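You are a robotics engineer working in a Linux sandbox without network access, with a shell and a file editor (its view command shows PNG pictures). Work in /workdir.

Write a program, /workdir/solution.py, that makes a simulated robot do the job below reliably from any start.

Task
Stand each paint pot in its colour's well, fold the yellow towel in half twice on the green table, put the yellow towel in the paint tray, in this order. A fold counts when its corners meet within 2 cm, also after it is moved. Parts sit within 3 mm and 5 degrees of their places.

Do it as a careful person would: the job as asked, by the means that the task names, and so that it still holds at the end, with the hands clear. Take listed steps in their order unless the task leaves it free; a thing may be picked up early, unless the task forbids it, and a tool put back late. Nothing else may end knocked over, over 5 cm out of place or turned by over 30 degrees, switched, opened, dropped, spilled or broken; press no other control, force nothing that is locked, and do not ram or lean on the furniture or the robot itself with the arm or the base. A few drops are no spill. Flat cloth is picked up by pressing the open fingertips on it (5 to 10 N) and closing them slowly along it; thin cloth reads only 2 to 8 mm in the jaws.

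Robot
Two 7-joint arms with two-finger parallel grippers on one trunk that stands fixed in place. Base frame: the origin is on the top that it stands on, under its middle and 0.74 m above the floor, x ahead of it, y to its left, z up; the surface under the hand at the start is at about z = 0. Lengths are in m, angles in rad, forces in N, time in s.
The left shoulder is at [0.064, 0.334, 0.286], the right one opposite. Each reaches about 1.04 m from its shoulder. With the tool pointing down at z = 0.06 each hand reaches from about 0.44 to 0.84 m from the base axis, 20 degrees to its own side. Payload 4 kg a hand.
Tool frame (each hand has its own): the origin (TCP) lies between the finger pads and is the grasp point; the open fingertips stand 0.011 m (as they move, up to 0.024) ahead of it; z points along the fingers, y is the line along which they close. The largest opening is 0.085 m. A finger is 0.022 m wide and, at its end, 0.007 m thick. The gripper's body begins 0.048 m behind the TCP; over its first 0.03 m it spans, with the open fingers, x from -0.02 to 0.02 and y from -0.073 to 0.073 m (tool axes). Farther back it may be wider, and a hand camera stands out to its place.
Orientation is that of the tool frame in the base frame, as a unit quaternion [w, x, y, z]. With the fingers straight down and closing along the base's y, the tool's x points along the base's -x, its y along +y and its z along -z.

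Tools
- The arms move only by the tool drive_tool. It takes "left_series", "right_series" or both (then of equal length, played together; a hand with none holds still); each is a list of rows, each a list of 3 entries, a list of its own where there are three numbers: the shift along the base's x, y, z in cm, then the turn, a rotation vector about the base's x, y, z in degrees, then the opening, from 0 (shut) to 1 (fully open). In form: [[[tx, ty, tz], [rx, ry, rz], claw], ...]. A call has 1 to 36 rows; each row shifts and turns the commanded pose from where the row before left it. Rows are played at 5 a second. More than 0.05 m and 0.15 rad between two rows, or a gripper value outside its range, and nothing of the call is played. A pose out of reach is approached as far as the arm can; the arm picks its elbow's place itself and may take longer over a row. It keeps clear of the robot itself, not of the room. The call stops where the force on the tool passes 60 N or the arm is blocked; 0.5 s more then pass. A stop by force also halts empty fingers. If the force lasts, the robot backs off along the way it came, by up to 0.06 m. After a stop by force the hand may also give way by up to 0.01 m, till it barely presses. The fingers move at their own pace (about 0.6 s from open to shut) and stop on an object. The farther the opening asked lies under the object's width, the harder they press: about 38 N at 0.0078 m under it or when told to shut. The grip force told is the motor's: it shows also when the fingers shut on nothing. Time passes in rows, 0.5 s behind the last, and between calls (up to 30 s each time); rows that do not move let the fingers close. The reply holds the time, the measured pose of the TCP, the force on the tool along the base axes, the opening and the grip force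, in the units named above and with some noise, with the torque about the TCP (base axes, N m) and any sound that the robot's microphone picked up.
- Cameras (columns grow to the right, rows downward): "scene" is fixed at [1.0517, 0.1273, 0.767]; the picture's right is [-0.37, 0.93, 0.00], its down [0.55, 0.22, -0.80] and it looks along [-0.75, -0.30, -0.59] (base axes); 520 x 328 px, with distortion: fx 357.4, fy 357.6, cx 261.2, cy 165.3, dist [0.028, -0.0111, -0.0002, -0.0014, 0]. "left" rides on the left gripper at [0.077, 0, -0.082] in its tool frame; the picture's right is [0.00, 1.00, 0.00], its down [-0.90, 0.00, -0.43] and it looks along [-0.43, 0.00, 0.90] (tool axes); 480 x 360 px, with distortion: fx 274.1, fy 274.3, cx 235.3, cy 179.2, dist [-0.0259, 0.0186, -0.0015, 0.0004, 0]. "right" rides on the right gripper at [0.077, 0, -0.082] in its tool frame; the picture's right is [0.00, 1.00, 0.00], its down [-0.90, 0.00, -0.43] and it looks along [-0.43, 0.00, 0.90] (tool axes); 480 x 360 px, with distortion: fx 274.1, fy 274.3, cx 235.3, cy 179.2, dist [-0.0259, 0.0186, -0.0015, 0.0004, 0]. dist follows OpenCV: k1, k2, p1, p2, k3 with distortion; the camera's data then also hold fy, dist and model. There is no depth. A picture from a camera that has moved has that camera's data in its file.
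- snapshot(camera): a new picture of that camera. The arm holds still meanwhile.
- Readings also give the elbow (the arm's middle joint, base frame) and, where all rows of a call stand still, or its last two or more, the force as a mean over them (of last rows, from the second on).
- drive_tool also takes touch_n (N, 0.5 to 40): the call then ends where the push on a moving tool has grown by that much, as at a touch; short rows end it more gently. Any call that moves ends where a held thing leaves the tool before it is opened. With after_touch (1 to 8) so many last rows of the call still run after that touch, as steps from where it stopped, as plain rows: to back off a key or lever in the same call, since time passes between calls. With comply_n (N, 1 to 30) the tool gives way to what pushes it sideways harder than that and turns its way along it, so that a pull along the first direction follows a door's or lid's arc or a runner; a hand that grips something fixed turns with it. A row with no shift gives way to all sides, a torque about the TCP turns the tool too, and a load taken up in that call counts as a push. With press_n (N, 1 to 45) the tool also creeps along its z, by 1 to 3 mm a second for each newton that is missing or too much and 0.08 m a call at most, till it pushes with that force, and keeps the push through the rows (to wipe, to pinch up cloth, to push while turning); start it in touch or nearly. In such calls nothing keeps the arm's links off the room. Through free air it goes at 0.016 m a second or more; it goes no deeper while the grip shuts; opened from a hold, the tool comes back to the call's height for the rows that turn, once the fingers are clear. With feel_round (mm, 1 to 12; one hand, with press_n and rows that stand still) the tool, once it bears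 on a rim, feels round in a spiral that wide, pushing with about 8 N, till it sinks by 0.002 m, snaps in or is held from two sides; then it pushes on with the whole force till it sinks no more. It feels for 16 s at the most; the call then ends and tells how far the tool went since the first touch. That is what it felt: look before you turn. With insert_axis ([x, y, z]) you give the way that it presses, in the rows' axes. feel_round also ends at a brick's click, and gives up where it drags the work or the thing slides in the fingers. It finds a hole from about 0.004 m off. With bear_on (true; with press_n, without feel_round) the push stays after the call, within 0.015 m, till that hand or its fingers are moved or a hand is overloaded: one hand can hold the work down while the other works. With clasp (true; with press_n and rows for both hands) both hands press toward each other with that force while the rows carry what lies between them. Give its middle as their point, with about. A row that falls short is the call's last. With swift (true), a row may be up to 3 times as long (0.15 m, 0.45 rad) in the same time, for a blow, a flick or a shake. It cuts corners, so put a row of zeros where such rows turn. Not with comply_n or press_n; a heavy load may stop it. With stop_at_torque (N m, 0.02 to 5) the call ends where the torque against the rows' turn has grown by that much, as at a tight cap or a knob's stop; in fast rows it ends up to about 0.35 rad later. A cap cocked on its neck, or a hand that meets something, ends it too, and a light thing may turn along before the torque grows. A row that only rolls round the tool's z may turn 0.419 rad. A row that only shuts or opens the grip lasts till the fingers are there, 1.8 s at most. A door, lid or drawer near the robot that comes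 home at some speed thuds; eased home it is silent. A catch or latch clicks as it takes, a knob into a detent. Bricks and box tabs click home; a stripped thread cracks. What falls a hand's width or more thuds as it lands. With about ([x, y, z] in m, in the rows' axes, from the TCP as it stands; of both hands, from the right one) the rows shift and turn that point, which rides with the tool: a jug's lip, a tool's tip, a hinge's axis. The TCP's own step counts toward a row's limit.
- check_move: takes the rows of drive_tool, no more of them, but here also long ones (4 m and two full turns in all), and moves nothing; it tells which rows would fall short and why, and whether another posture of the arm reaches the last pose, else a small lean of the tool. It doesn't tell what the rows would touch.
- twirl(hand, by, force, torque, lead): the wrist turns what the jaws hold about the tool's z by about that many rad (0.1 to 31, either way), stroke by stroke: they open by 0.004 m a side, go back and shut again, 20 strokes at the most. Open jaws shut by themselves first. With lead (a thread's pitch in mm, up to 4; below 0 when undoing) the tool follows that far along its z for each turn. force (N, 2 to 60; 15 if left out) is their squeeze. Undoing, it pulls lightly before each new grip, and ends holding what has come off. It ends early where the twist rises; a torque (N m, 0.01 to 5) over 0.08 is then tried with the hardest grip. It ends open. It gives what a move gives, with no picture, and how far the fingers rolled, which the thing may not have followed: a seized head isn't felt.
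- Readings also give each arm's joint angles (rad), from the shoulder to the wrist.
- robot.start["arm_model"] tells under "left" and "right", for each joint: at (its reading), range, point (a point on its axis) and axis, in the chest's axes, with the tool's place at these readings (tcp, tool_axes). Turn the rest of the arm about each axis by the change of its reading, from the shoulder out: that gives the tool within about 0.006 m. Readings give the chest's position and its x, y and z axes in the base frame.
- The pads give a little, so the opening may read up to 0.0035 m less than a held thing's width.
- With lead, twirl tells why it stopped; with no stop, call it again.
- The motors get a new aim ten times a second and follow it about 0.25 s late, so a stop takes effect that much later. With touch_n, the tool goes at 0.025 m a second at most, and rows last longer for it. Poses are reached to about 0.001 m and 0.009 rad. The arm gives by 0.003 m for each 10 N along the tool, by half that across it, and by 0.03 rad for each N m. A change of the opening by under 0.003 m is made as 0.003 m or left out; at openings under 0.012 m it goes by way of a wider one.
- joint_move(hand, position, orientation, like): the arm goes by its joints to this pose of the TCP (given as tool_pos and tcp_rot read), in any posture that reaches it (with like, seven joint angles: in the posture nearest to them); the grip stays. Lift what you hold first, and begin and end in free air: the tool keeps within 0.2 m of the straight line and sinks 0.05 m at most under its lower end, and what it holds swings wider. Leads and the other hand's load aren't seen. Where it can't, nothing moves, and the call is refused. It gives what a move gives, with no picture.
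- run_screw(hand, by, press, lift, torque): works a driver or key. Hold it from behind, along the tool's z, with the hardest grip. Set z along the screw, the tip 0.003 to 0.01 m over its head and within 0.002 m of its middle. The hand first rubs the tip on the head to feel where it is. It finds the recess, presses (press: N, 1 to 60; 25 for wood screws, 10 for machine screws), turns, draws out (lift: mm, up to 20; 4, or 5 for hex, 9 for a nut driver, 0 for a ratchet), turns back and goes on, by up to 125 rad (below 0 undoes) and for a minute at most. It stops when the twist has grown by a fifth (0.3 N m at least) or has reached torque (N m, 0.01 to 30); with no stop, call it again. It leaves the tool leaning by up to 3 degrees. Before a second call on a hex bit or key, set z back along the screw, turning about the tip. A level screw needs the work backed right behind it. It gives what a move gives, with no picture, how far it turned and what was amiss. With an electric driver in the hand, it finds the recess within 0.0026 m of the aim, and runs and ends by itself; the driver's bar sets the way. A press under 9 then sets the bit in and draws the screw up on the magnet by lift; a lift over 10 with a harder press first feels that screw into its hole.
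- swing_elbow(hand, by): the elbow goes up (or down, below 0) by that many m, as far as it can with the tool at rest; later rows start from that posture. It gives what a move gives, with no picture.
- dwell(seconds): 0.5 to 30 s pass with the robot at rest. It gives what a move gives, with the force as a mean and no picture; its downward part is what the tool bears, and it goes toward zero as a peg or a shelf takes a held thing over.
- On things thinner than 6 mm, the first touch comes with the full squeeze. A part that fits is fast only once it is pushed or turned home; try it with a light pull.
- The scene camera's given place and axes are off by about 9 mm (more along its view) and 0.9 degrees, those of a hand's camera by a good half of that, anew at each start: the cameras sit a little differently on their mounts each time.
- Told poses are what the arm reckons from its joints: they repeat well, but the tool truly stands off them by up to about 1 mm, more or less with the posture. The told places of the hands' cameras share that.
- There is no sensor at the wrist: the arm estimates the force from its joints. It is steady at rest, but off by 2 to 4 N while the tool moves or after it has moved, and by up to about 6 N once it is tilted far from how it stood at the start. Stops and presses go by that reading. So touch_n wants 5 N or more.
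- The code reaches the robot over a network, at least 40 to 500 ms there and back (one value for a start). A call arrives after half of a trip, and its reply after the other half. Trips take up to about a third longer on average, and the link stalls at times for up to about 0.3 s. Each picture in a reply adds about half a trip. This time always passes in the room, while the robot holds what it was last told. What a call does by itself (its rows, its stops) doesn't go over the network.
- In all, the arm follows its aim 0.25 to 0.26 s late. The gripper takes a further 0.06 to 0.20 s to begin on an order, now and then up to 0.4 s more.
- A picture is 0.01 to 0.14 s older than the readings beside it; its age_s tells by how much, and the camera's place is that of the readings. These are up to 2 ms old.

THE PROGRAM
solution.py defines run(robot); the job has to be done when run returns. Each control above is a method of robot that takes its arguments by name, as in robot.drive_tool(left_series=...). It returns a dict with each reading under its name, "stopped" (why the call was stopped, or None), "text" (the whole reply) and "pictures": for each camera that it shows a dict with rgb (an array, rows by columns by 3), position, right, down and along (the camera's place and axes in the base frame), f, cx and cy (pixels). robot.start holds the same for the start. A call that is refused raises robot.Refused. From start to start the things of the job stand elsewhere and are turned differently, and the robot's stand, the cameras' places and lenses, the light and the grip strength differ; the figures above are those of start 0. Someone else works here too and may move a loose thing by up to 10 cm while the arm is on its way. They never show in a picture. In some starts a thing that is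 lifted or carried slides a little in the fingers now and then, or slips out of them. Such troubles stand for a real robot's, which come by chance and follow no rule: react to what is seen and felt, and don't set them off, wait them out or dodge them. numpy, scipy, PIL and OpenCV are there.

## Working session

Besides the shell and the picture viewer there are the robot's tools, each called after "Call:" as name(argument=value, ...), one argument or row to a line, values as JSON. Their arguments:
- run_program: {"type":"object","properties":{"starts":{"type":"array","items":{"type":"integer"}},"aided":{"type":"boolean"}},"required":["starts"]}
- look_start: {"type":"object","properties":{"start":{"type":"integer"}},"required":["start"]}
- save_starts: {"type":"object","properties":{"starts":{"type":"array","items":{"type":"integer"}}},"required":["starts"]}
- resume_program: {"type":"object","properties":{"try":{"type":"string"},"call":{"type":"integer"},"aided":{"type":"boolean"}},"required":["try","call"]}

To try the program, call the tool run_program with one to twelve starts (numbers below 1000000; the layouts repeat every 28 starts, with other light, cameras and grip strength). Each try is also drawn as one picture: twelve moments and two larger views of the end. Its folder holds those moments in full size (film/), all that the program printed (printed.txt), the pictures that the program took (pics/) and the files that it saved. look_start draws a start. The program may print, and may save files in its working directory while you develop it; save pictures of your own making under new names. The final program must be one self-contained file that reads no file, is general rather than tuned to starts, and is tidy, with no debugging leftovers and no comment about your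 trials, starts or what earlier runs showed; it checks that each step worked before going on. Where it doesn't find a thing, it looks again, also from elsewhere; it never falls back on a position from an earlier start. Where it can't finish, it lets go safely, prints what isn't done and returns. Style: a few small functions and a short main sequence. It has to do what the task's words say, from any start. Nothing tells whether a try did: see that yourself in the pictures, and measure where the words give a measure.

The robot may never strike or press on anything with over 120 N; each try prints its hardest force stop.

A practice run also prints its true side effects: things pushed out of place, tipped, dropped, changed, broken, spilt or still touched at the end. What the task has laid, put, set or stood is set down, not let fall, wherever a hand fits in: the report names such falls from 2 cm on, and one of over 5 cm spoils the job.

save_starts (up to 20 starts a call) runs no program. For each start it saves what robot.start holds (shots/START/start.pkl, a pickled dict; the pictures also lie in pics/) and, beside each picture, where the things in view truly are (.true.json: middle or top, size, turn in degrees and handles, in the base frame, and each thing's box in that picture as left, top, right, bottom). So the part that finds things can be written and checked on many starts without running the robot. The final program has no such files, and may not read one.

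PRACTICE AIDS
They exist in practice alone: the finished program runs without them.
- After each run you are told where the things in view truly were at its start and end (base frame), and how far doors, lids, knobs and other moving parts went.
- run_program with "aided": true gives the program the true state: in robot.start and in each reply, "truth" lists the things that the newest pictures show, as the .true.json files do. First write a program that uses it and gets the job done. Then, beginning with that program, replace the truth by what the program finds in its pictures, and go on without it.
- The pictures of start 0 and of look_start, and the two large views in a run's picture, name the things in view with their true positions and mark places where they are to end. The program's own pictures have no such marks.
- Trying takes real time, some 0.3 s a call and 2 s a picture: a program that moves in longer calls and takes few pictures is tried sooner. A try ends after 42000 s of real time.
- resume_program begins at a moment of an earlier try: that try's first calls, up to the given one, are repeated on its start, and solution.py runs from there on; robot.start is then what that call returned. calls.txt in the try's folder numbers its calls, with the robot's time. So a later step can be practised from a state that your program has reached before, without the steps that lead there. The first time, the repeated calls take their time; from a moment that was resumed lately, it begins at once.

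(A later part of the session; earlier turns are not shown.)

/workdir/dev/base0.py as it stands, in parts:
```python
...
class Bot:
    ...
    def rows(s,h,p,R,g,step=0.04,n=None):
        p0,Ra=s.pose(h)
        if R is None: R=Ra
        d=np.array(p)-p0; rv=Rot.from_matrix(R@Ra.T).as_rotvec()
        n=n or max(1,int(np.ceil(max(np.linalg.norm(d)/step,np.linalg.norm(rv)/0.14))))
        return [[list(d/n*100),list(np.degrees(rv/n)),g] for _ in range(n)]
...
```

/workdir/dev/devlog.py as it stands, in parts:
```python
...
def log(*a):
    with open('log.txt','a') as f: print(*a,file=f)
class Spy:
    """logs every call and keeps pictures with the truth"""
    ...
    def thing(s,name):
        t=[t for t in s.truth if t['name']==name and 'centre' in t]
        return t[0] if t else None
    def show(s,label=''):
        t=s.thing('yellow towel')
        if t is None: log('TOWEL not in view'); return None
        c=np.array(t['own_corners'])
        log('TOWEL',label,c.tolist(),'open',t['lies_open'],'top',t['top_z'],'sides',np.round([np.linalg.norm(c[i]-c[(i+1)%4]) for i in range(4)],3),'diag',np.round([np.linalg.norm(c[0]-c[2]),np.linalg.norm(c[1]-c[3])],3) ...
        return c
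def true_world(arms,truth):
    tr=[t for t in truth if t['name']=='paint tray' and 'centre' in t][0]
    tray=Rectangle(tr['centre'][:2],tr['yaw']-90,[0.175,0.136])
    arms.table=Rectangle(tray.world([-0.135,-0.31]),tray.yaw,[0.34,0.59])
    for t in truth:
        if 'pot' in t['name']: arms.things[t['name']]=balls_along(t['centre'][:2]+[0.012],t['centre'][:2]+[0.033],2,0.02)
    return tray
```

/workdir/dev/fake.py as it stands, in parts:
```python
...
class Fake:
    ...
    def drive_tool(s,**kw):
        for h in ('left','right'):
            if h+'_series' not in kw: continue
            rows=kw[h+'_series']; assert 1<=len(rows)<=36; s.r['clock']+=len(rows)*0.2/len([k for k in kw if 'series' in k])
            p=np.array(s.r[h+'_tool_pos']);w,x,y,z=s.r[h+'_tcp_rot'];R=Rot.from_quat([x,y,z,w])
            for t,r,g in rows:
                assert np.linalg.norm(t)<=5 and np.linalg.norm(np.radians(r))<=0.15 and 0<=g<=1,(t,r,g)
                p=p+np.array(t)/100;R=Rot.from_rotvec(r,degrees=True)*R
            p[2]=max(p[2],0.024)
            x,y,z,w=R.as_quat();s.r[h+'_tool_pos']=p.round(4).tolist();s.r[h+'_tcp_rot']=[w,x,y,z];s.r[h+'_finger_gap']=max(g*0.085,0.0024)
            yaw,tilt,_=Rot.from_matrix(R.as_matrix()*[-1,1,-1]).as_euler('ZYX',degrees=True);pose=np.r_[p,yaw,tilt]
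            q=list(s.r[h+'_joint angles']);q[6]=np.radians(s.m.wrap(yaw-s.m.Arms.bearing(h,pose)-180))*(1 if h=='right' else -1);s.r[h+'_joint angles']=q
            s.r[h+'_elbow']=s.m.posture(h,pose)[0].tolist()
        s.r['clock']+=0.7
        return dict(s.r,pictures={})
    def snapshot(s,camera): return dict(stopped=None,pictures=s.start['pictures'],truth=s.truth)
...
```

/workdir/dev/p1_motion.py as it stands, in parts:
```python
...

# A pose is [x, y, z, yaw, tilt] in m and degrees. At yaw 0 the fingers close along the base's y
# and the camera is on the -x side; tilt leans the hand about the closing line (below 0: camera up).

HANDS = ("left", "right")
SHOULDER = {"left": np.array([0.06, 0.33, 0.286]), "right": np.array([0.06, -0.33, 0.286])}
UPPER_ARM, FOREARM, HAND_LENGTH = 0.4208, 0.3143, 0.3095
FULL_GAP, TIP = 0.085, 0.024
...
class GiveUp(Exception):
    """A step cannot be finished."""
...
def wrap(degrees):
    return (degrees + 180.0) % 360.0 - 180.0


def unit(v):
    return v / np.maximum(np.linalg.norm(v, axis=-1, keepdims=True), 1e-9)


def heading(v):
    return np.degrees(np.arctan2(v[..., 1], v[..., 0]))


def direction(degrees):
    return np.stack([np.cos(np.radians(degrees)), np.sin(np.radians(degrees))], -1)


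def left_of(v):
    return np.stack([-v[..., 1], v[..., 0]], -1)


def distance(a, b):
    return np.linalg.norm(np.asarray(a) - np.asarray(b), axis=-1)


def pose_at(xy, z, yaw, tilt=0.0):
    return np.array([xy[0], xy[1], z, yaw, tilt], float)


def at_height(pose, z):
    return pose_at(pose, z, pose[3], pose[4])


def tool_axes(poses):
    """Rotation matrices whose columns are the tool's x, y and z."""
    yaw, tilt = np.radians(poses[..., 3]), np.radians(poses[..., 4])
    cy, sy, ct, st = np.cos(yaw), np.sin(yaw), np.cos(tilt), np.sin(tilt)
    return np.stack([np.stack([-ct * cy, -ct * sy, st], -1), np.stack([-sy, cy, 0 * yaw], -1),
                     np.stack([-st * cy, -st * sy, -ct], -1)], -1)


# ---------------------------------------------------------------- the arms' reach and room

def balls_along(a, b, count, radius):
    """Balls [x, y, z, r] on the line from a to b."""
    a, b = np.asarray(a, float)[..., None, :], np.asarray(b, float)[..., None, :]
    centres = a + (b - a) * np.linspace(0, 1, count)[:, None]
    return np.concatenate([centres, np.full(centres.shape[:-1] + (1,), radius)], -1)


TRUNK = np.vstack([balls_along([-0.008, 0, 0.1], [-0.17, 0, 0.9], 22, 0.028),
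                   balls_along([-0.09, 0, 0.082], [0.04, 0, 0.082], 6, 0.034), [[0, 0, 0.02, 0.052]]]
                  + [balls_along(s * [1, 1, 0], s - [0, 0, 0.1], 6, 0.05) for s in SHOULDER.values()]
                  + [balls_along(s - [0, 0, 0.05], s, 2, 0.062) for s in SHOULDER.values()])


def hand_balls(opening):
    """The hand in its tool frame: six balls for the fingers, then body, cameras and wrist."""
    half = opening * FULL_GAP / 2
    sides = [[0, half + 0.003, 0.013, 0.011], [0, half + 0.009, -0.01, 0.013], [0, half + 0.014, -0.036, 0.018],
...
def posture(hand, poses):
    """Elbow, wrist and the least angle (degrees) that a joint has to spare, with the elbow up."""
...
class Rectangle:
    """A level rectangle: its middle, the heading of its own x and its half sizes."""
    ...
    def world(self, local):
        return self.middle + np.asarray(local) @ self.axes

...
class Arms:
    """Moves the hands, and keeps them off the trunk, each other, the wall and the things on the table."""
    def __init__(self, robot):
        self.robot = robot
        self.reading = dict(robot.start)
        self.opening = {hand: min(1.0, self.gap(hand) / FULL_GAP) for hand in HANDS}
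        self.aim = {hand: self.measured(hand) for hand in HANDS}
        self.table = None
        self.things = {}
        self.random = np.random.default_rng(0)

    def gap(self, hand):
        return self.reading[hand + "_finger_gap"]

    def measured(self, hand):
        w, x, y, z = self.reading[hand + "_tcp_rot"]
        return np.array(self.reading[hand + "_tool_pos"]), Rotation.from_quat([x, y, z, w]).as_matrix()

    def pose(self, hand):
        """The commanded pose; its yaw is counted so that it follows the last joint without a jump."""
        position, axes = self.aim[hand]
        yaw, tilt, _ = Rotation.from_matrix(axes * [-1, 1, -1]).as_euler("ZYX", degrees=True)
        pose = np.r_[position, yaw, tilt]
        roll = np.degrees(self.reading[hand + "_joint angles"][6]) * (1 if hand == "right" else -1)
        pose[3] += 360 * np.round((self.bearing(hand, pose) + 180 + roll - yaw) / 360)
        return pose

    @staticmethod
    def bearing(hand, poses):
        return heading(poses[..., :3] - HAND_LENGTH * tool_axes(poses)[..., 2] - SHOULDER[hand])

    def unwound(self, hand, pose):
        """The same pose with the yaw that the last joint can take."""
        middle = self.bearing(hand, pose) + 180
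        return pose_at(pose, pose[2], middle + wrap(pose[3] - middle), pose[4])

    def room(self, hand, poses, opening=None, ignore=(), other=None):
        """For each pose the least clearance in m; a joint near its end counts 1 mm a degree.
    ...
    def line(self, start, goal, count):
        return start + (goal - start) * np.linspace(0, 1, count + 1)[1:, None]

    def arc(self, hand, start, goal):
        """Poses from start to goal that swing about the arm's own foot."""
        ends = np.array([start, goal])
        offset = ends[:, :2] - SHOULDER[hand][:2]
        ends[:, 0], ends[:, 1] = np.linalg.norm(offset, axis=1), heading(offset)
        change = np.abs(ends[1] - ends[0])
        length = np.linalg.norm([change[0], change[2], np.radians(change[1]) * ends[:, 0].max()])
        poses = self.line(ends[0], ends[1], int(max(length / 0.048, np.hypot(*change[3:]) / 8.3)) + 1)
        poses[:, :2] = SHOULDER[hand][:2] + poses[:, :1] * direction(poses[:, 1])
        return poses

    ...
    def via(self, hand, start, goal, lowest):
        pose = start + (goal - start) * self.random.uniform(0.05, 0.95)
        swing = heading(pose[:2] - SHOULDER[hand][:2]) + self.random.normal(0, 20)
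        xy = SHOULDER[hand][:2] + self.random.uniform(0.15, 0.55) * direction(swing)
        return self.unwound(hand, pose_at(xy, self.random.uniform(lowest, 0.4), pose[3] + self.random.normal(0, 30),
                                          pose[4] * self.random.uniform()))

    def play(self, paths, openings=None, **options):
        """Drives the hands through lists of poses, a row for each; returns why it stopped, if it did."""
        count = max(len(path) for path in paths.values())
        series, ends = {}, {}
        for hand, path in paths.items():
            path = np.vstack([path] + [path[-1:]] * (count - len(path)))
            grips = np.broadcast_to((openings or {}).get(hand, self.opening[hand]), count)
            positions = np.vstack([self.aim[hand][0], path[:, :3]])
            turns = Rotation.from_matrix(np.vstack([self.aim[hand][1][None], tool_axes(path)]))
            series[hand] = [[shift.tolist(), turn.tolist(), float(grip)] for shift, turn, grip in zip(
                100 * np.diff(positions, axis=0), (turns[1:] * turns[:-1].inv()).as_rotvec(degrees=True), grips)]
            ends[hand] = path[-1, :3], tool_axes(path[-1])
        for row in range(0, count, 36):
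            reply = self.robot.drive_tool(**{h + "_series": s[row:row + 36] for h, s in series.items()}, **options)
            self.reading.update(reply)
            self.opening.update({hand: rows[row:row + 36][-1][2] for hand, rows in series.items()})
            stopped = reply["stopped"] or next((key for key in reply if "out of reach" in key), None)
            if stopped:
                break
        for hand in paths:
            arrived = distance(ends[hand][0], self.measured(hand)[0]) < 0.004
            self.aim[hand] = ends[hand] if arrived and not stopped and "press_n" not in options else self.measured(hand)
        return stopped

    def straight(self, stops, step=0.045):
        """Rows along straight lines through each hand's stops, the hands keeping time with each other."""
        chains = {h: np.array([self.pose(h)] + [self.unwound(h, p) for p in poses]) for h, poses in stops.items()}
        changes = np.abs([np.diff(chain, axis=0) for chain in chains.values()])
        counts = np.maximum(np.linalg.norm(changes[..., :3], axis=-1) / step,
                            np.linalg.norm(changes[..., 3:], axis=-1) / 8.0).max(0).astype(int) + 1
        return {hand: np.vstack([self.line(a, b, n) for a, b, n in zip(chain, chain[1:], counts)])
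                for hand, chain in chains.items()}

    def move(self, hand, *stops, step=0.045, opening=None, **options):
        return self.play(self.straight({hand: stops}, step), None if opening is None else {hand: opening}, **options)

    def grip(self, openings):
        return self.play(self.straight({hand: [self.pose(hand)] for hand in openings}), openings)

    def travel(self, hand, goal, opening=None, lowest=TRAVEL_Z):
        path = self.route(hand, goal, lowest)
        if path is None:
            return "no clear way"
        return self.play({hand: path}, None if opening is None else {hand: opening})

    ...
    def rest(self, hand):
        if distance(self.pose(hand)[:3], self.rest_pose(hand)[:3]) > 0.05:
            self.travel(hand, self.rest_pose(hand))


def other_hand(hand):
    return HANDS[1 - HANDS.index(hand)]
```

```bash
cd /workdir && cp dev/p1_motion.py dev/p1_old.py && python3 - <<'E'
s=open('dev/p1_motion.py').read()
def rep(a,b,n=1):
    global s
    assert s.count(a)>=1,a
    s=s.replace(a,b)
rep('''# A pose is [x, y, z, yaw, tilt] in m and degrees. At yaw 0 the fingers close along the base's y
# and the camera is on the -x side; tilt leans the hand about the closing line (below 0: camera up).''',
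'''# A pose is [x, y, z, yaw, tilt, roll] in m and degrees. At yaw 0 the fingers close along the base's y and
# the camera is on the -x side; tilt leans the hand about the closing line (below 0: camera up), roll across it.''')
rep('''def pose_at(xy, z, yaw, tilt=0.0):
    return np.array([xy[0], xy[1], z, yaw, tilt], float)


def at_height(pose, z):
    return pose_at(pose, z, pose[3], pose[4])
''','''def pose_at(xy, z, yaw, tilt=0.0, roll=0.0):
    return np.array([xy[0], xy[1], z, yaw, tilt, roll], float)


def at_height(pose, z):
    return pose_at(pose, z, *pose[3:])
''')
a=s.index('def tool_axes'); b=s.index('# ---------------------------------------------------------------- the arms')
s=s[:a]+'''def tool_axes(poses):
    """Rotation matrices whose columns are the tool's x, y and z."""
    turns = Rotation.from_euler("ZYX", np.reshape(poses[..., 3:], (-1, 3)), degrees=True)
    return turns.as_matrix().reshape(poses.shape[:-1] + (3, 3)) * [-1, 1, -1]


def tool_angles(axes, near):
    """Yaw, tilt and roll of a tool frame, with the yaw in the same turn as near."""
    angles = Rotation.from_matrix(axes * [-1, 1, -1]).as_euler("ZYX", degrees=True)
    angles[..., 0] = near + wrap(angles[..., 0] - near)
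    return angles


def finger_length(opening):
    """How far the fingertips stand ahead of the TCP; they swing back as they open."""
    return TIP - 0.053 * (1 - np.sqrt(1 - np.clip(0.746 * np.asarray(opening) - 0.088, 0, 1) ** 2))


def with_tips_at(poses, opening=0.0):
    """The poses that bring the fingertips, not the TCP, to the given places."""
    poses = np.array(poses, float)
    poses[..., :3] -= finger_length(opening) * tool_axes(poses)[..., 2]
    return poses


'''+s[b:]
rep('''        self.aim = {hand: self.measured(hand) for hand in HANDS}
''','')
a=s.index('    def measured(self'); b=s.index('    @staticmethod')
s=s[:a]+'''    def pose(self, hand):
        """Where the hand is; its yaw is counted so that it follows the last joint without a jump."""
        w, x, y, z = self.reading[hand + "_tcp_rot"]
        axes, position = Rotation.from_quat([x, y, z, w]).as_matrix(), np.array(self.reading[hand + "_tool_pos"])
        last_joint = np.degrees(self.reading[hand + "_joint angles"][6]) * (1 if hand == "right" else -1)
        bearing = heading(position - HAND_LENGTH * axes[:, 2] - SHOULDER[hand])
        return np.r_[position, tool_angles(axes, bearing + 180 + last_joint)]

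    def tips(self, hand):
        pose = self.pose(hand)
        return pose[:3] + finger_length(self.opening[hand]) * tool_axes(pose)[:, 2]

'''+s[b:]
rep("return pose_at(pose, pose[2], middle + wrap(pose[3] - middle), pose[4])","return pose_at(pose, pose[2], middle + wrap(pose[3] - middle), *pose[4:])")
rep("np.hypot(*change[3:]) / 8.3","np.linalg.norm(change[3:]) / 7.5")
rep("pose[4] * self.random.uniform()))","*pose[4:] * self.random.uniform()))")
a=s.index('    def play(self'); b=s.index('    def move(self')
s=s[:a]+'''    def play(self, paths, openings=None, **options):
        """Drives the hands through lists of poses, a row for each; returns why it stopped, if it did."""
        count = max(len(path) for path in paths.values())
        series, stopped = {}, None
        for hand, path in paths.items():
            path = np.vstack([self.pose(hand), path] + [path[-1:]] * (count - len(path)))
            grips = np.broadcast_to((openings or {}).get(hand, self.opening[hand]), count)
            turns = Rotation.from_matrix(tool_axes(path))
            shifts, turns = 100 * np.diff(path[:, :3], axis=0), (turns[1:] * turns[:-1].inv()).as_rotvec(degrees=True)
            series[hand] = [[shift.round(3).tolist(), turn.round(3).tolist(), float(grip)]
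                            for shift, turn, grip in zip(shifts, turns, grips)]
        for row in range(0, count, 36):
            reply = self.robot.drive_tool(**{h + "_series": s[row:row + 36] for h, s in series.items()}, **options)
            self.reading.update(reply)
            self.opening.update({hand: rows[row:row + 36][-1][2] for hand, rows in series.items()})
            stopped = reply["stopped"] or next((key for key in reply if "out of reach" in key), None)
            if stopped:
                break
        return stopped

    def straight(self, stops, step=0.045):
        """Rows along straight lines through each hand's stops, the hands keeping time with each other."""
        chains = {h: np.array([self.pose(h)] + [self.unwound(h, p) for p in poses]) for h, poses in stops.items()}
        changes = np.abs([np.diff(chain, axis=0) for chain in chains.values()])
        counts = np.maximum(np.linalg.norm(changes[..., :3], axis=-1) / step,
                            changes[..., 3:].sum(-1) / 8.4).max(0).astype(int) + 1
        return {hand: np.vstack([self.line(a, b, n) for a, b, n in zip(chain, chain[1:], counts)])
                for hand, chain in chains.items()}

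    def leaning(self, hand, tips, yaw):
        """The fingertips at a place, the hand leaning along its arm no more than the joints need."""
        leans = np.array(sorted(range(-48, 61, 3), key=abs))
        hinge = np.r_[-left_of(unit(tips[:2] - SHOULDER[hand][:2])), 0]
        axes = Rotation.from_rotvec(leans[:, None] * hinge, degrees=True).as_matrix() @ tool_axes(pose_at(tips, 0, yaw))
        poses = with_tips_at(np.c_[np.tile(tips, (len(leans), 1)), tool_angles(axes, yaw)])
        return poses[np.argmax(np.minimum(posture(hand, poses)[2], 8))]

    def pair_room(self, paths):
        return min(self.room(h, path, other=paths.get(other_hand(h))).min() for h, path in paths.items())

    def pair_route(self, goals):
        """A clear way for both hands, which hold the same cloth and so must not part much."""
        starts = {hand: self.pose(hand) for hand in HANDS}
        leash = max(distance(*[ends[hand][:3] for hand in HANDS]) for ends in (starts, goals)) + 0.01
        allowed = min(0.0, self.pair_room({hand: pose[None] for hand, pose in starts.items()}) - 0.002)
        for attempt in range(300):
            stops, spread = {}, min(attempt / 40, 1.0)
            for hand, start in starts.items():
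                goal = self.unwound(hand, goals[hand])
                via = start + (goal - start) * (0.5 + spread * self.random.uniform(-0.5, 0.5, 6))
                via += spread * self.random.normal(0, [0.03, 0.03, 0, 15, 10, 10])
                stops[hand] = [at_height(start, start[2] + 0.04), at_height(via, max(via[2], 0.12)), goal]
            paths = self.straight(stops)
            if distance(*[paths[hand][:, :3] for hand in HANDS]).max() <= leash and self.pair_room(paths) >= allowed:
                return paths
        return None

'''+s[b:]
open('dev/p1_motion.py','w').write(s)
f=open('dev/fake.py').read()
f=f.replace("yaw,tilt,_=Rot.from_matrix(R.as_matrix()*[-1,1,-1]).as_euler('ZYX',degrees=True);pose=np.r_[p,yaw,tilt]","yaw,tilt,roll=Rot.from_matrix(R.as_matrix()*[-1,1,-1]).as_euler('ZYX',degrees=True);pose=np.r_[p,yaw,tilt,roll]")
open('dev/fake.py','w').write(f)
E
cat > dev/exp6.py <<'E'

SIDE={'left':1,'right':-1}
def snap(robot,c,tag=''):
    robot.tag=tag
    return robot.snapshot(camera=c)['pictures'][c]
def view_pose(arms,hand,xy,height,yaws=range(0,360,15)):
    best=None
    for tilt in (12,0,-10):
      for yaw in yaws:
        R=tool_axes(pose_at([0,0],0,yaw,tilt)); cam=R@[0.077,0,-0.082]; look=R@np.array([-np.sin(np.radians(13)),0,np.cos(np.radians(13))])
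        c=np.r_[xy,0]-look*height/-look[2]
        pose=np.r_[c-cam,yaw,tilt,0]
        r=arms.room(hand,pose)[0]
        cost=abs(arms.unwound(hand,pose)[3]-arms.pose(hand)[3])/90+(12-tilt)/6
        if r>0.004 and (best is None or cost<best[0]): best=(cost,pose)
    return None if best is None else best[1]
def look(robot,arms,hand,xy,height,tag,yaws=(0,180,15,-15,165,195)):
    p=view_pose(arms,hand,xy,height,yaws)
    if p is None: p=view_pose(arms,hand,xy,height)
    if p is not None: log('look',arms.travel(hand,p,opening=1.0))
    snap(robot,hand,tag); return robot.show(tag)
def tip_pose(xy,z,y,t,opening=0):
    return with_tips_at(pose_at(xy,z+0.011*abs(np.sin(np.radians(t))),y,t),opening)
def grasp_poses(arms,hand,xy,yaw,opening,free=0,other=False,tilts=(0,-10,10,-17,17,-24,24,-31,-38),camera=None):
    out=[]
    for dy in np.arange(-free,free+1,10):
        for y in (yaw+dy,yaw+dy+180):
            for t in tilts:
                pose=tip_pose(xy,0.001,y,t,opening)
                ps=[at_height(pose,z) for z in (pose[2],0.07,0.125)]
                r=arms.room(hand,np.array(ps),opening,other=other,ignore=list(arms.things)).min()
                cost=abs(t)+abs(dy)*0.4+abs(wrap(y-arms.bearing(hand,pose)-180))*0.05
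                if camera is not None and direction(y)@camera>0.1: cost+=30
                if r>0.004: out.append((cost,pose))
    return sorted(out,key=lambda a:a[0])
def pinch(arms,hand,pose,opening,press=7,above=0.012):
    log('pinch',hand,pose,'op',opening,arms.travel(hand,at_height(pose,pose[2]+above),opening=opening,lowest=0.11))
    arms.move(hand,at_height(pose,pose[2]-0.016),step=0.01,touch_n=6)
    n=int(round(opening/0.11)); ops=np.r_[[opening]*4,np.linspace(opening,0,n+1)[1:],0]
    p=arms.pose(hand); path=np.array([p]*len(ops)); path[:,:3]-=(finger_length(ops)-finger_length(opening))[:,None]*tool_axes(p)[:,2]
    arms.play({hand:path},{hand:ops},press_n=press)
    return arms.gap(hand)
def release(arms,hands,mode,opening=0.45):
    if mode=='press':
        for h in hands:
            p=arms.pose(h); arms.move(h,at_height(p,p[2]-0.02),step=0.008,touch_n=6)
            ops=np.r_[0,0,0,np.linspace(0,opening,5)[1:]]
            arms.play({h:np.array([arms.pose(h)]*len(ops))},{h:ops},press_n=5)
    else: arms.grip({h:opening for h in hands})
    arms.play(arms.straight({h:[at_height(arms.pose(h),0.13)] for h in hands},0.03))
def both(arms,stops,step=0.04,**kw):
    paths=arms.straight(stops,step); r=arms.pair_room(paths)
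    if r<0: log('TIGHT',r)
    if r<-0.015: raise GiveUp('tight')
    return arms.play(paths,**kw)
def pinch_pair(robot,arms,spec):
    cands={h:grasp_poses(arms,h,*spec[h][:4],camera=spec[h][4])[:25] for h in HANDS}
    pairs=sorted([(a[0]+b[0],a[1],b[1]) for a in cands['left'] for b in cands['right']],key=lambda a:a[0])
    for cost,a,b in pairs:
        if arms.room('right',np.array([b,at_height(b,0.12)]),0.45,other=a,ignore=list(arms.things)).min()>0.012: break
    else: raise GiveUp('no pair')
    for h,p in (('left',a),('right',b)):
        if arms.room(h,np.array([p,at_height(p,0.12)]),ignore=list(arms.things)).min()<0 and h=='left': arms.rest('right')
        for attempt in range(2):
            g=pinch(arms,h,p,spec[h][2]+0.1*attempt); log('GAP',h,g); snap(robot,h,'pinched')
            if g>0.0011: break
            release(arms,[h],'air')
def hang_and_drag(robot,arms,edge):
    tips={h:arms.tips(h) for h in HANDS}; turn=wrap(edge.yaw+90-heading(tips['left']-tips['right']))
    half=max(distance(*tips.values())/2-0.005,0.115)
    for dl,dr in ((0,0),(0,30),(0,-30),(30,0),(-30,0),(30,30),(-30,-30),(30,-30),(-30,30)):
        yaws={'left':arms.pose('left')[3]+turn+dl,'right':arms.pose('right')[3]+turn+dr}
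        at=lambda u,z,half:{h:arms.leaning(h,np.r_[edge.world([u,SIDE[h]*half]),z],yaws[h]) for h in HANDS}
        if min(arms.pair_room({h:p[None] for h,p in at(u,z,w).items()}) for u,z,w in((-0.12,0.28,half),(0.05,0.25,0.17),(-0.26,0.05,0.17)))<0: continue
        paths=arms.pair_route(at(-0.12,0.28,half))
        if paths: break
    else: raise GiveUp('no lift')
    log('lift',dl,dr,arms.play(paths))
    for k in range(3):
        stop=both(arms,{h:[p] for h,p in at(-0.12,0.28,0.245).items()},0.003,touch_n=8)
        f=(np.array(arms.reading['right_force'][:2])-arms.reading['left_force'][:2])@edge.axes[1]/2
        log('stretch',distance(arms.tips('left'),arms.tips('right')),f)
        if f>2.5 or not stop: break
    half=distance(arms.tips('left'),arms.tips('right'))/2-0.003; log('WIDTH',2*half); snap(robot,'scene','hang'); robot.show('hang')
    way=[at(u,z,half) for u,z in ((-0.02,0.29),(0.05,0.25),(0.05,0.11),(-0.01,0.04),(-0.13,0.04),(-0.19,0.08),(-0.245,0.115))]
    log('drag',both(arms,{h:[w[h] for w in way] for h in HANDS}))
    return at,half,yaws
def clear_pot(robot,arms,name,spot):
    h='right'; xy=np.array([t for t in robot.start['truth'] if t['name']==name][0]['centre'][:2])
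    for k in range(2):
        g=max([pose_at(xy,0.05,y) for y in range(90,271,15)],key=lambda g:min(arms.room(h,g,0.62,ignore=[name])[0],0.008)-abs(g[3]-180)*1e-6)
        if arms.room(h,g,0.62,ignore=[name])[0]<0: g[3:5]=180,-20
        arms.travel(h,at_height(g,0.085),opening=0.62,lowest=0.1); snap(robot,'scene'); t=robot.thing(name)
        if t is None or distance(t['centre'][:2],xy)<0.005: break
        xy=np.array(t['centre'][:2])
    arms.move(h,g,step=0.02); arms.grip({h:0.3}); del arms.things[name]
    arms.travel(h,pose_at(spot,0.0505,180,g[4]),lowest=0.12); arms.grip({h:0.6}); arms.move(h,at_height(arms.pose(h),0.11))
def run(robot):
    try: run1(Spy(robot))
    except GiveUp as e: log('GIVEUP',e); print(e)
def run1(robot):
    arms=Arms(robot); tray=true_world(arms,robot.truth)
    V=(START-15)//28%12; edge=Rectangle([0.491,-0.28],0,[0,0])
    clear_pot(robot,arms,'yellow paint pot',[0.44,-0.68]); clear_pot(robot,arms,'red paint pot',[0.37,-0.73])
    arms.things={}; snap(robot,'scene'); c=robot.show(); cen=np.array(robot.thing('yellow towel')['centre'])
    arms.rest('right')
    u=unit((cen-c[2])[:2]); g=pinch(arms,'left',grasp_poses(arms,'left',c[2][:2]+0.033*u,heading(u),0.45,40,other=None)[0][1],0.45); log('GAP',g)
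    p=arms.pose('left'); arms.move('left',at_height(p,0.05),pose_at([0.40,-0.12],0.06,p[3]))
    snap(robot,'scene'); c=robot.show(); cen=np.array(robot.thing('yellow towel')['centre'])
    u=unit((cen-c[3])[:2]); G=grasp_poses(arms,'right',c[3][:2]+0.033*u,heading(u),0.45,40,other=None)
    if not G: raise GiveUp('no grasp')
    log('GAP',pinch(arms,'right',G[0][1],0.45))
    style=['diag','long','short','bisect'][V%4]; rel=['air','press'][V//4%2]
    for rnd in range(3):
        at,half,yaws=hang_and_drag(robot,arms,edge)
        for h in HANDS: snap(robot,h,'dragged')
        snap(robot,'scene','dragged'); c=robot.show('dragged')
        far=sorted(np.argsort(c[:,0])[2:],key=lambda k:-c[k][1])
        if rnd and distance(c[far[0]],c[far[1]])>0.38 and abs(2*half-expect)<0.035: break
        if rnd==2: raise GiveUp('not flat')
        both(arms,{h:[at(-0.275,z,half)[h] for z in (0.09,0.015)] for h in HANDS}); release(arms,HANDS,'air')
        arms.rest('left'); c=look(robot,arms,'right',[0.34,-0.28],0.42,'flat')
        far=sorted(np.argsort(c[:,0])[2:],key=lambda k:-c[k][1]); spec={}; inset={}
        for i,h in enumerate(HANDS):
            el=unit((c[far[1-i]]-c[far[i]])[:2]); es=left_of(el)*-SIDE[h]
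            a,b,close={'diag':(0.024,0.024,el-es),'long':(0.029,0.014,el),'short':(0.014,0.029,es),'bisect':(0.025,0.025,el+es)}[style]
            spec[h]=(c[far[i]][:2]+a*el+b*es,heading(close)+90,0.45,0,-(el+es)); inset[h]=(a,b)
        expect=0.4-2*a-{'diag':0.015,'long':0.03,'short':0,'bisect':0.02}[style]
        arms.rest('right'); pinch_pair(robot,arms,spec)
    # fold 1
    free={h:c[far[i]][:2] for i,h in enumerate(HANDS)}; mid=(free['left']+free['right'])/2; el=unit(free['left']-free['right']); out=-left_of(el)
    def way(h,back,z): return arms.leaning(h,np.r_[mid+SIDE[h]*half*el-back*out,z],yaws[h])
    b=inset['left'][1]
    both(arms,{h:[way(h,0.15,0.115),way(h,0.085,0.07)] for h in HANDS},0.03)
    for h in HANDS: snap(robot,h,'over free')
    c=robot.show('over free'); snap(robot,'scene'); c=robot.show()
    free={h:c[far[i]][:2] for i,h in enumerate(HANDS)}; mid=(free['left']+free['right'])/2; el=unit(free['left']-free['right']); out=-left_of(el)
    both(arms,{h:[way(h,b+0.015,0.025),way(h,b,0.01)] for h in HANDS},0.02)
    for h in HANDS: snap(robot,h,'fold held')
    snap(robot,'scene'); robot.show('fold held')
    release(arms,HANDS,rel)
    for h in HANDS: snap(robot,h,'released')
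    arms.rest('left'); c=look(robot,arms,'right',[0.38,-0.28],0.36,'fold1')
    top={far[0]:3-far[0]+(0 if far[0] in(0,3) else 0),far[1]:3-far[1]}
    log('FOLD1',style,rel,'width',round(2*half,3),[(c[3-k]-c[k]).round(3).tolist() for k in far],'top',robot.thing('yellow towel')['top_z'])
    # fold 2: right end over to the left end
    mode=['along','across','corner','scoop'][(V+V//4)%4]
    L,R=[(c[k]+c[3-k])[:2]/2 for k in far]; ea=unit(L-R); eb=left_of(ea)
    a,b,op,close={'along':(0.03,0.06,0.45,ea),'across':(0.018,0.06,0.45,eb),'corner':(0.028,0.028,0.45,ea-eb),'scoop':(0.016,0.06,0.6,ea)}[mode]
    s=R+a*ea+b*eb; e=L-a*ea+b*eb
    pose=grasp_poses(arms,'right',s,heading(close)+90,op,other=None)[0][1]
    g=pinch(arms,'right',pose,op,above=0.03); log('GAP2',mode,g); snap(robot,'right','pinched'); p=arms.pose('right')
    # the end turns over, so the hand's yaw is mirrored about the fold
    y1=p[3]+(0 if mode!='corner' else 0)
    both(arms,{'right':[arms.leaning('right',np.r_[s+(e-s)*f,z],y1) for f,z in ((0.05,0.035),(0.25,0.11),(0.5,0.15),(0.75,0.10),(0.95,0.035),(1,0.016))]},0.03)
    snap(robot,'right','fold held'); snap(robot,'scene','fold held'); robot.show('fold held')
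    release(arms,['right'],['air','press'][V%2])
    c=look(robot,arms,'right',[0.39,-0.18],0.3,'fold2')
    log('FOLD2',mode,['air','press'][V%2],'gap',g,(c-c.mean(0)).round(3).tolist(),'max',distance(c[:,None],c[None]).max().round(3),'top',robot.thing('yellow towel')['top_z'])
    mode=['open','centre','closed'][V%3]
    K=c[:,:2].mean(0); T=tray.world([0,0.025])
    a,b,op,close={'open':(0.03,0.03,0.6,ea+eb),'centre':(0.09,0.07,0.7,eb),'closed':(0.165,0.07,0.7,ea)}[mode]
    s=K-a*ea+b*eb; pose=grasp_poses(arms,'right',s,heading(close)+90,op,other=None)[0][1]
    g=pinch(arms,'right',pose,op,above=0.04,press=9); log('GAP3',mode,g); snap(robot,'right','pinched'); p=arms.pose('right')
    def go(*way,step=0.035): return both(arms,{'right':[arms.leaning('right',np.r_[xy,z],y) for xy,z,y in way]},step)
    def turn(d): return p[3]+d if abs(wrap(p[3]+d-heading(T-SHOULDER['right'][:2])-180))<150 else None
    if mode=='centre':
        y=turn(90) or turn(-90); go((s,0.16,p[3]),(T,0.16,y)); snap(robot,'scene','carry'); robot.show('carry'); go((T,0.02,y),step=0.025)
    else:
        d=90 if mode=='open' else -90; y=turn(d); sg=1
        if y is None: y=turn(-d); sg=-1
        mid=K-0.1*ea+0.07*eb; L=0.2
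        go((s*0.7+mid*0.3,0.08,p[3]),(mid,0.2,p[3]),(mid,0.27,p[3]),(T+[sg*0.14,0],0.27,y)); snap(robot,'scene','carry'); robot.show('carry')
        side=np.array([0,0.045*sg if mode=='open' else 0])
        go((T+[sg*0.14,0]+side,0.2,y),(T+[sg*0.05,0]+side,0.11,y),(T-[sg*0.09,0]+side,0.025,y))
    release(arms,['right'],'air',0.55)
    c=look(robot,arms,'right',T,0.33,'tray',range(0,360,15))
    log('CARRY',mode,'gap',g,(c-c.mean(0)).round(3).tolist(),'max',distance(c[:,None],c[None]).max().round(3))
E
cat dev/p1_motion.py dev/devlog.py dev/exp6.py > solution.py; python3 dev/fake.py 15 2>&1 | tail -5; grep -vE "^\[|^TOWEL" /tmp/fake_start15/log.txt | cut -c1-150 | head -50
```

```text
not flat
15 clock 153.19999999999996
pinch left [ 0.254  -0.098   0.0233 88.2643  0.      0.    ] op 0.45 None
GAP 0.0024
pinch right [  0.1726  -0.2394   0.0254 162.6865 -38.       0.    ] op 0.45 None
GAP 0.0024
lift 0 0 None
stretch 0.4900007714113103 0.0
WIDTH 0.4840007714113103
drag None
look None
pinch left [  0.241   -0.0959   0.0233 245.556    0.       0.    ] op 0.45 None
GAP left 0.0024
pinch right [  0.2894  -0.2067   0.0259 155.556  -24.       0.    ] op 0.45 None
GAP right 0.0024
lift 0 0 None
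stretch 0.48960033097733163 0.0
WIDTH 0.4836003309773316
drag None
look None
pinch left [  0.241   -0.0959   0.0233 245.556    0.       0.    ] op 0.45 None
GAP left 0.0024
pinch right [  0.2894  -0.2067   0.0259 155.556  -24.       0.    ] op 0.45 None
GAP right 0.0024
lift 0 0 None
stretch 0.489599922796025 0.0
WIDTH 0.483599922796025
drag None
GIVEUP not flat
```

```bash
cd /workdir && python3 - <<'E'
s=open('dev/exp6.py').read()
s=s.replace("def release(arms,hands,mode,opening=0.45):","def release(arms,hands,mode,opening=0.45,sweep=0.0):")
s=s.replace("    arms.play(arms.straight({h:[at_height(arms.pose(h),0.13)] for h in hands},0.03))",
"    arms.play(arms.straight({h:[arms.pose(h)+[sweep,0,0.004,0,0,0],at_height(arms.pose(h)+[sweep,0,0,0,0,0],0.13)] for h in hands},0.03))")
s=s.replace("def hang_and_drag(robot,arms,edge):","def hang_and_drag(robot,arms,edge,high=0.28,path=((-0.02,0.29),(0.05,0.25),(0.05,0.11),(-0.01,0.04),(-0.13,0.04),(-0.19,0.08),(-0.245,0.115))):")
s=s.replace("for u,z,w in((-0.12,0.28,half),(0.05,0.25,0.17),(-0.26,0.05,0.17)))","for u,z,w in((-0.12,high,half),path[1]+(0.17,),path[-1]+(0.17,)))")
s=s.replace("arms.pair_route(at(-0.12,0.28,half))","arms.pair_route(at(-0.12,high,half))").replace("at(-0.12,0.28,0.245)","at(-0.12,high,0.245)")
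s=s.replace("for u,z in ((-0.02,0.29),(0.05,0.25),(0.05,0.11),(-0.01,0.04),(-0.13,0.04),(-0.19,0.08),(-0.245,0.115))]","for u,z in path]")
a=s.index("    style=['diag'")
s=s[:a]+'''    def flat_pass():
        at,half,yaws=hang_and_drag(robot,arms,edge)
        both(arms,{h:[at(-0.275,z,half)[h] for z in (0.09,0.02)] for h in HANDS}); release(arms,HANDS,'air')
        arms.rest('left'); return look(robot,arms,'right',[0.34,-0.28],0.42,'flat')
    def far_pair(c): return sorted(np.argsort(c[:,0])[2:],key=lambda k:-c[k][1])
    def corner_spec(c,style):
        far=far_pair(c); spec={}
        for i,h in enumerate(HANDS):
            el=unit((c[far[1-i]]-c[far[i]])[:2]); es=left_of(el)*-SIDE[h]
            a,b,close={'diag':(0.024,0.024,el-es),'long':(0.029,0.014,el),'short':(0.014,0.029,es),'mid':(0.018,0.15,es),'deep':(0.04,0.15,es)}[style]
            spec[h]=(c[far[i]][:2]+a*el+b*es,heading(close)+90,[0.5,0.7][V//2%2] if b>0.1 else 0.45,0,-(el+es) if b<0.1 else -el)
        return spec,b
    c=flat_pass(); far=far_pair(c)
    if distance(c[far[0]],c[far[1]])<0.375:
        arms.rest('right'); pinch_pair(robot,arms,corner_spec(c,'diag')[0]); c=flat_pass()
    style=['diag','long','short','diag'][V-8] if V>=8 else ['mid','deep'][V%2]
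    spec,b=corner_spec(c,style); arms.rest('right'); pinch_pair(robot,arms,spec)
    if V<8:
        at,half,yaws=hang_and_drag(robot,arms,edge,0.16,((-0.02,0.16),(0.04,0.14),(0.04,0.07),(-0.01,0.035),(-0.13,0.03),(-0.175,0.022)))
        for h in HANDS: snap(robot,h,'fold held')
        snap(robot,'scene','fold held'); robot.show('fold held'); release(arms,HANDS,'air',0.4,-0.03)
    else:
        at,half,yaws=hang_and_drag(robot,arms,edge)
        def way(h,back,z): return arms.leaning(h,np.r_[mid+SIDE[h]*half*el-back*out,z],yaws[h])
        for stops in (((0.15,0.115),(0.085,0.07)),((b+0.015,0.025),(b,0.01))):
            for h in HANDS: snap(robot,h,'over free')
            snap(robot,'scene'); c=robot.show('over free'); far=[3-k for k in far_pair(c)] if stops[0][0]<0.1 and False else far
            if stops[0][0]>0.1: far=far_pair(c)
            mid=(c[far[0]]+c[far[1]])[:2]/2; el=unit((c[far[0]]-c[far[1]])[:2]); out=-left_of(el)
            both(arms,{h:[way(h,*s) for s in stops] for h in HANDS},0.025)
        for h in HANDS: snap(robot,h,'fold held')
        snap(robot,'scene'); robot.show('fold held'); release(arms,HANDS,'press' if V==11 else 'air')
    arms.rest('left'); c=look(robot,arms,'right',[0.38,-0.28],0.36,'fold1')
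    log('FOLD1',style,spec['left'][2],'width',round(2*half,3),[(c[3-k]-c[k]).round(3).tolist() for k in (0,1)],'top',robot.thing('yellow towel')['top_z'])
    # fold 2: lift the middle
    L,R=sorted([(c[k]+c[3-k])[:2]/2 for k in (0,1)],key=lambda p:-p[1]); ea=unit(L-R); eb=left_of(ea)
    op,press=[(0.55,7),(0.75,7),(0.92,7),(0.75,12)][(V+V//4)%4]
    s=(L+R)/2+0.065*eb; K=np.array([0.0,-0.17])
    pose=grasp_poses(arms,'right',s,heading(ea)+90,op,other=None)[0][1]
    g=pinch(arms,'right',pose,op,press,above=0.03); log('GAP2',op,press,g); snap(robot,'right','pinched'); p=arms.pose('right')
    def go(*way,step=0.04): return both(arms,{'right':[arms.leaning('right',np.r_[xy,z],y) for xy,z,y in way]},step)
    y=180+wrap(p[3])*0 if False else p[3]+(90 if abs(wrap(p[3]+90-180))<90 else -90)
    y=y+wrap(180-y)
    go((s,0.22,p[3])); snap(robot,'scene','lifted'); robot.show('lifted')
    y+=90*(1 if abs(wrap(p[3]-270))<90 else -1)*0
    y=p[3]+wrap(180-p[3])
    y=min((90,270),key=lambda a:abs(wrap(a-p[3])))
    log('yaws',p[3],y)
'''
open('dev/exp6.py','w').write(s)
E
echo
```

```text
(no output)
```

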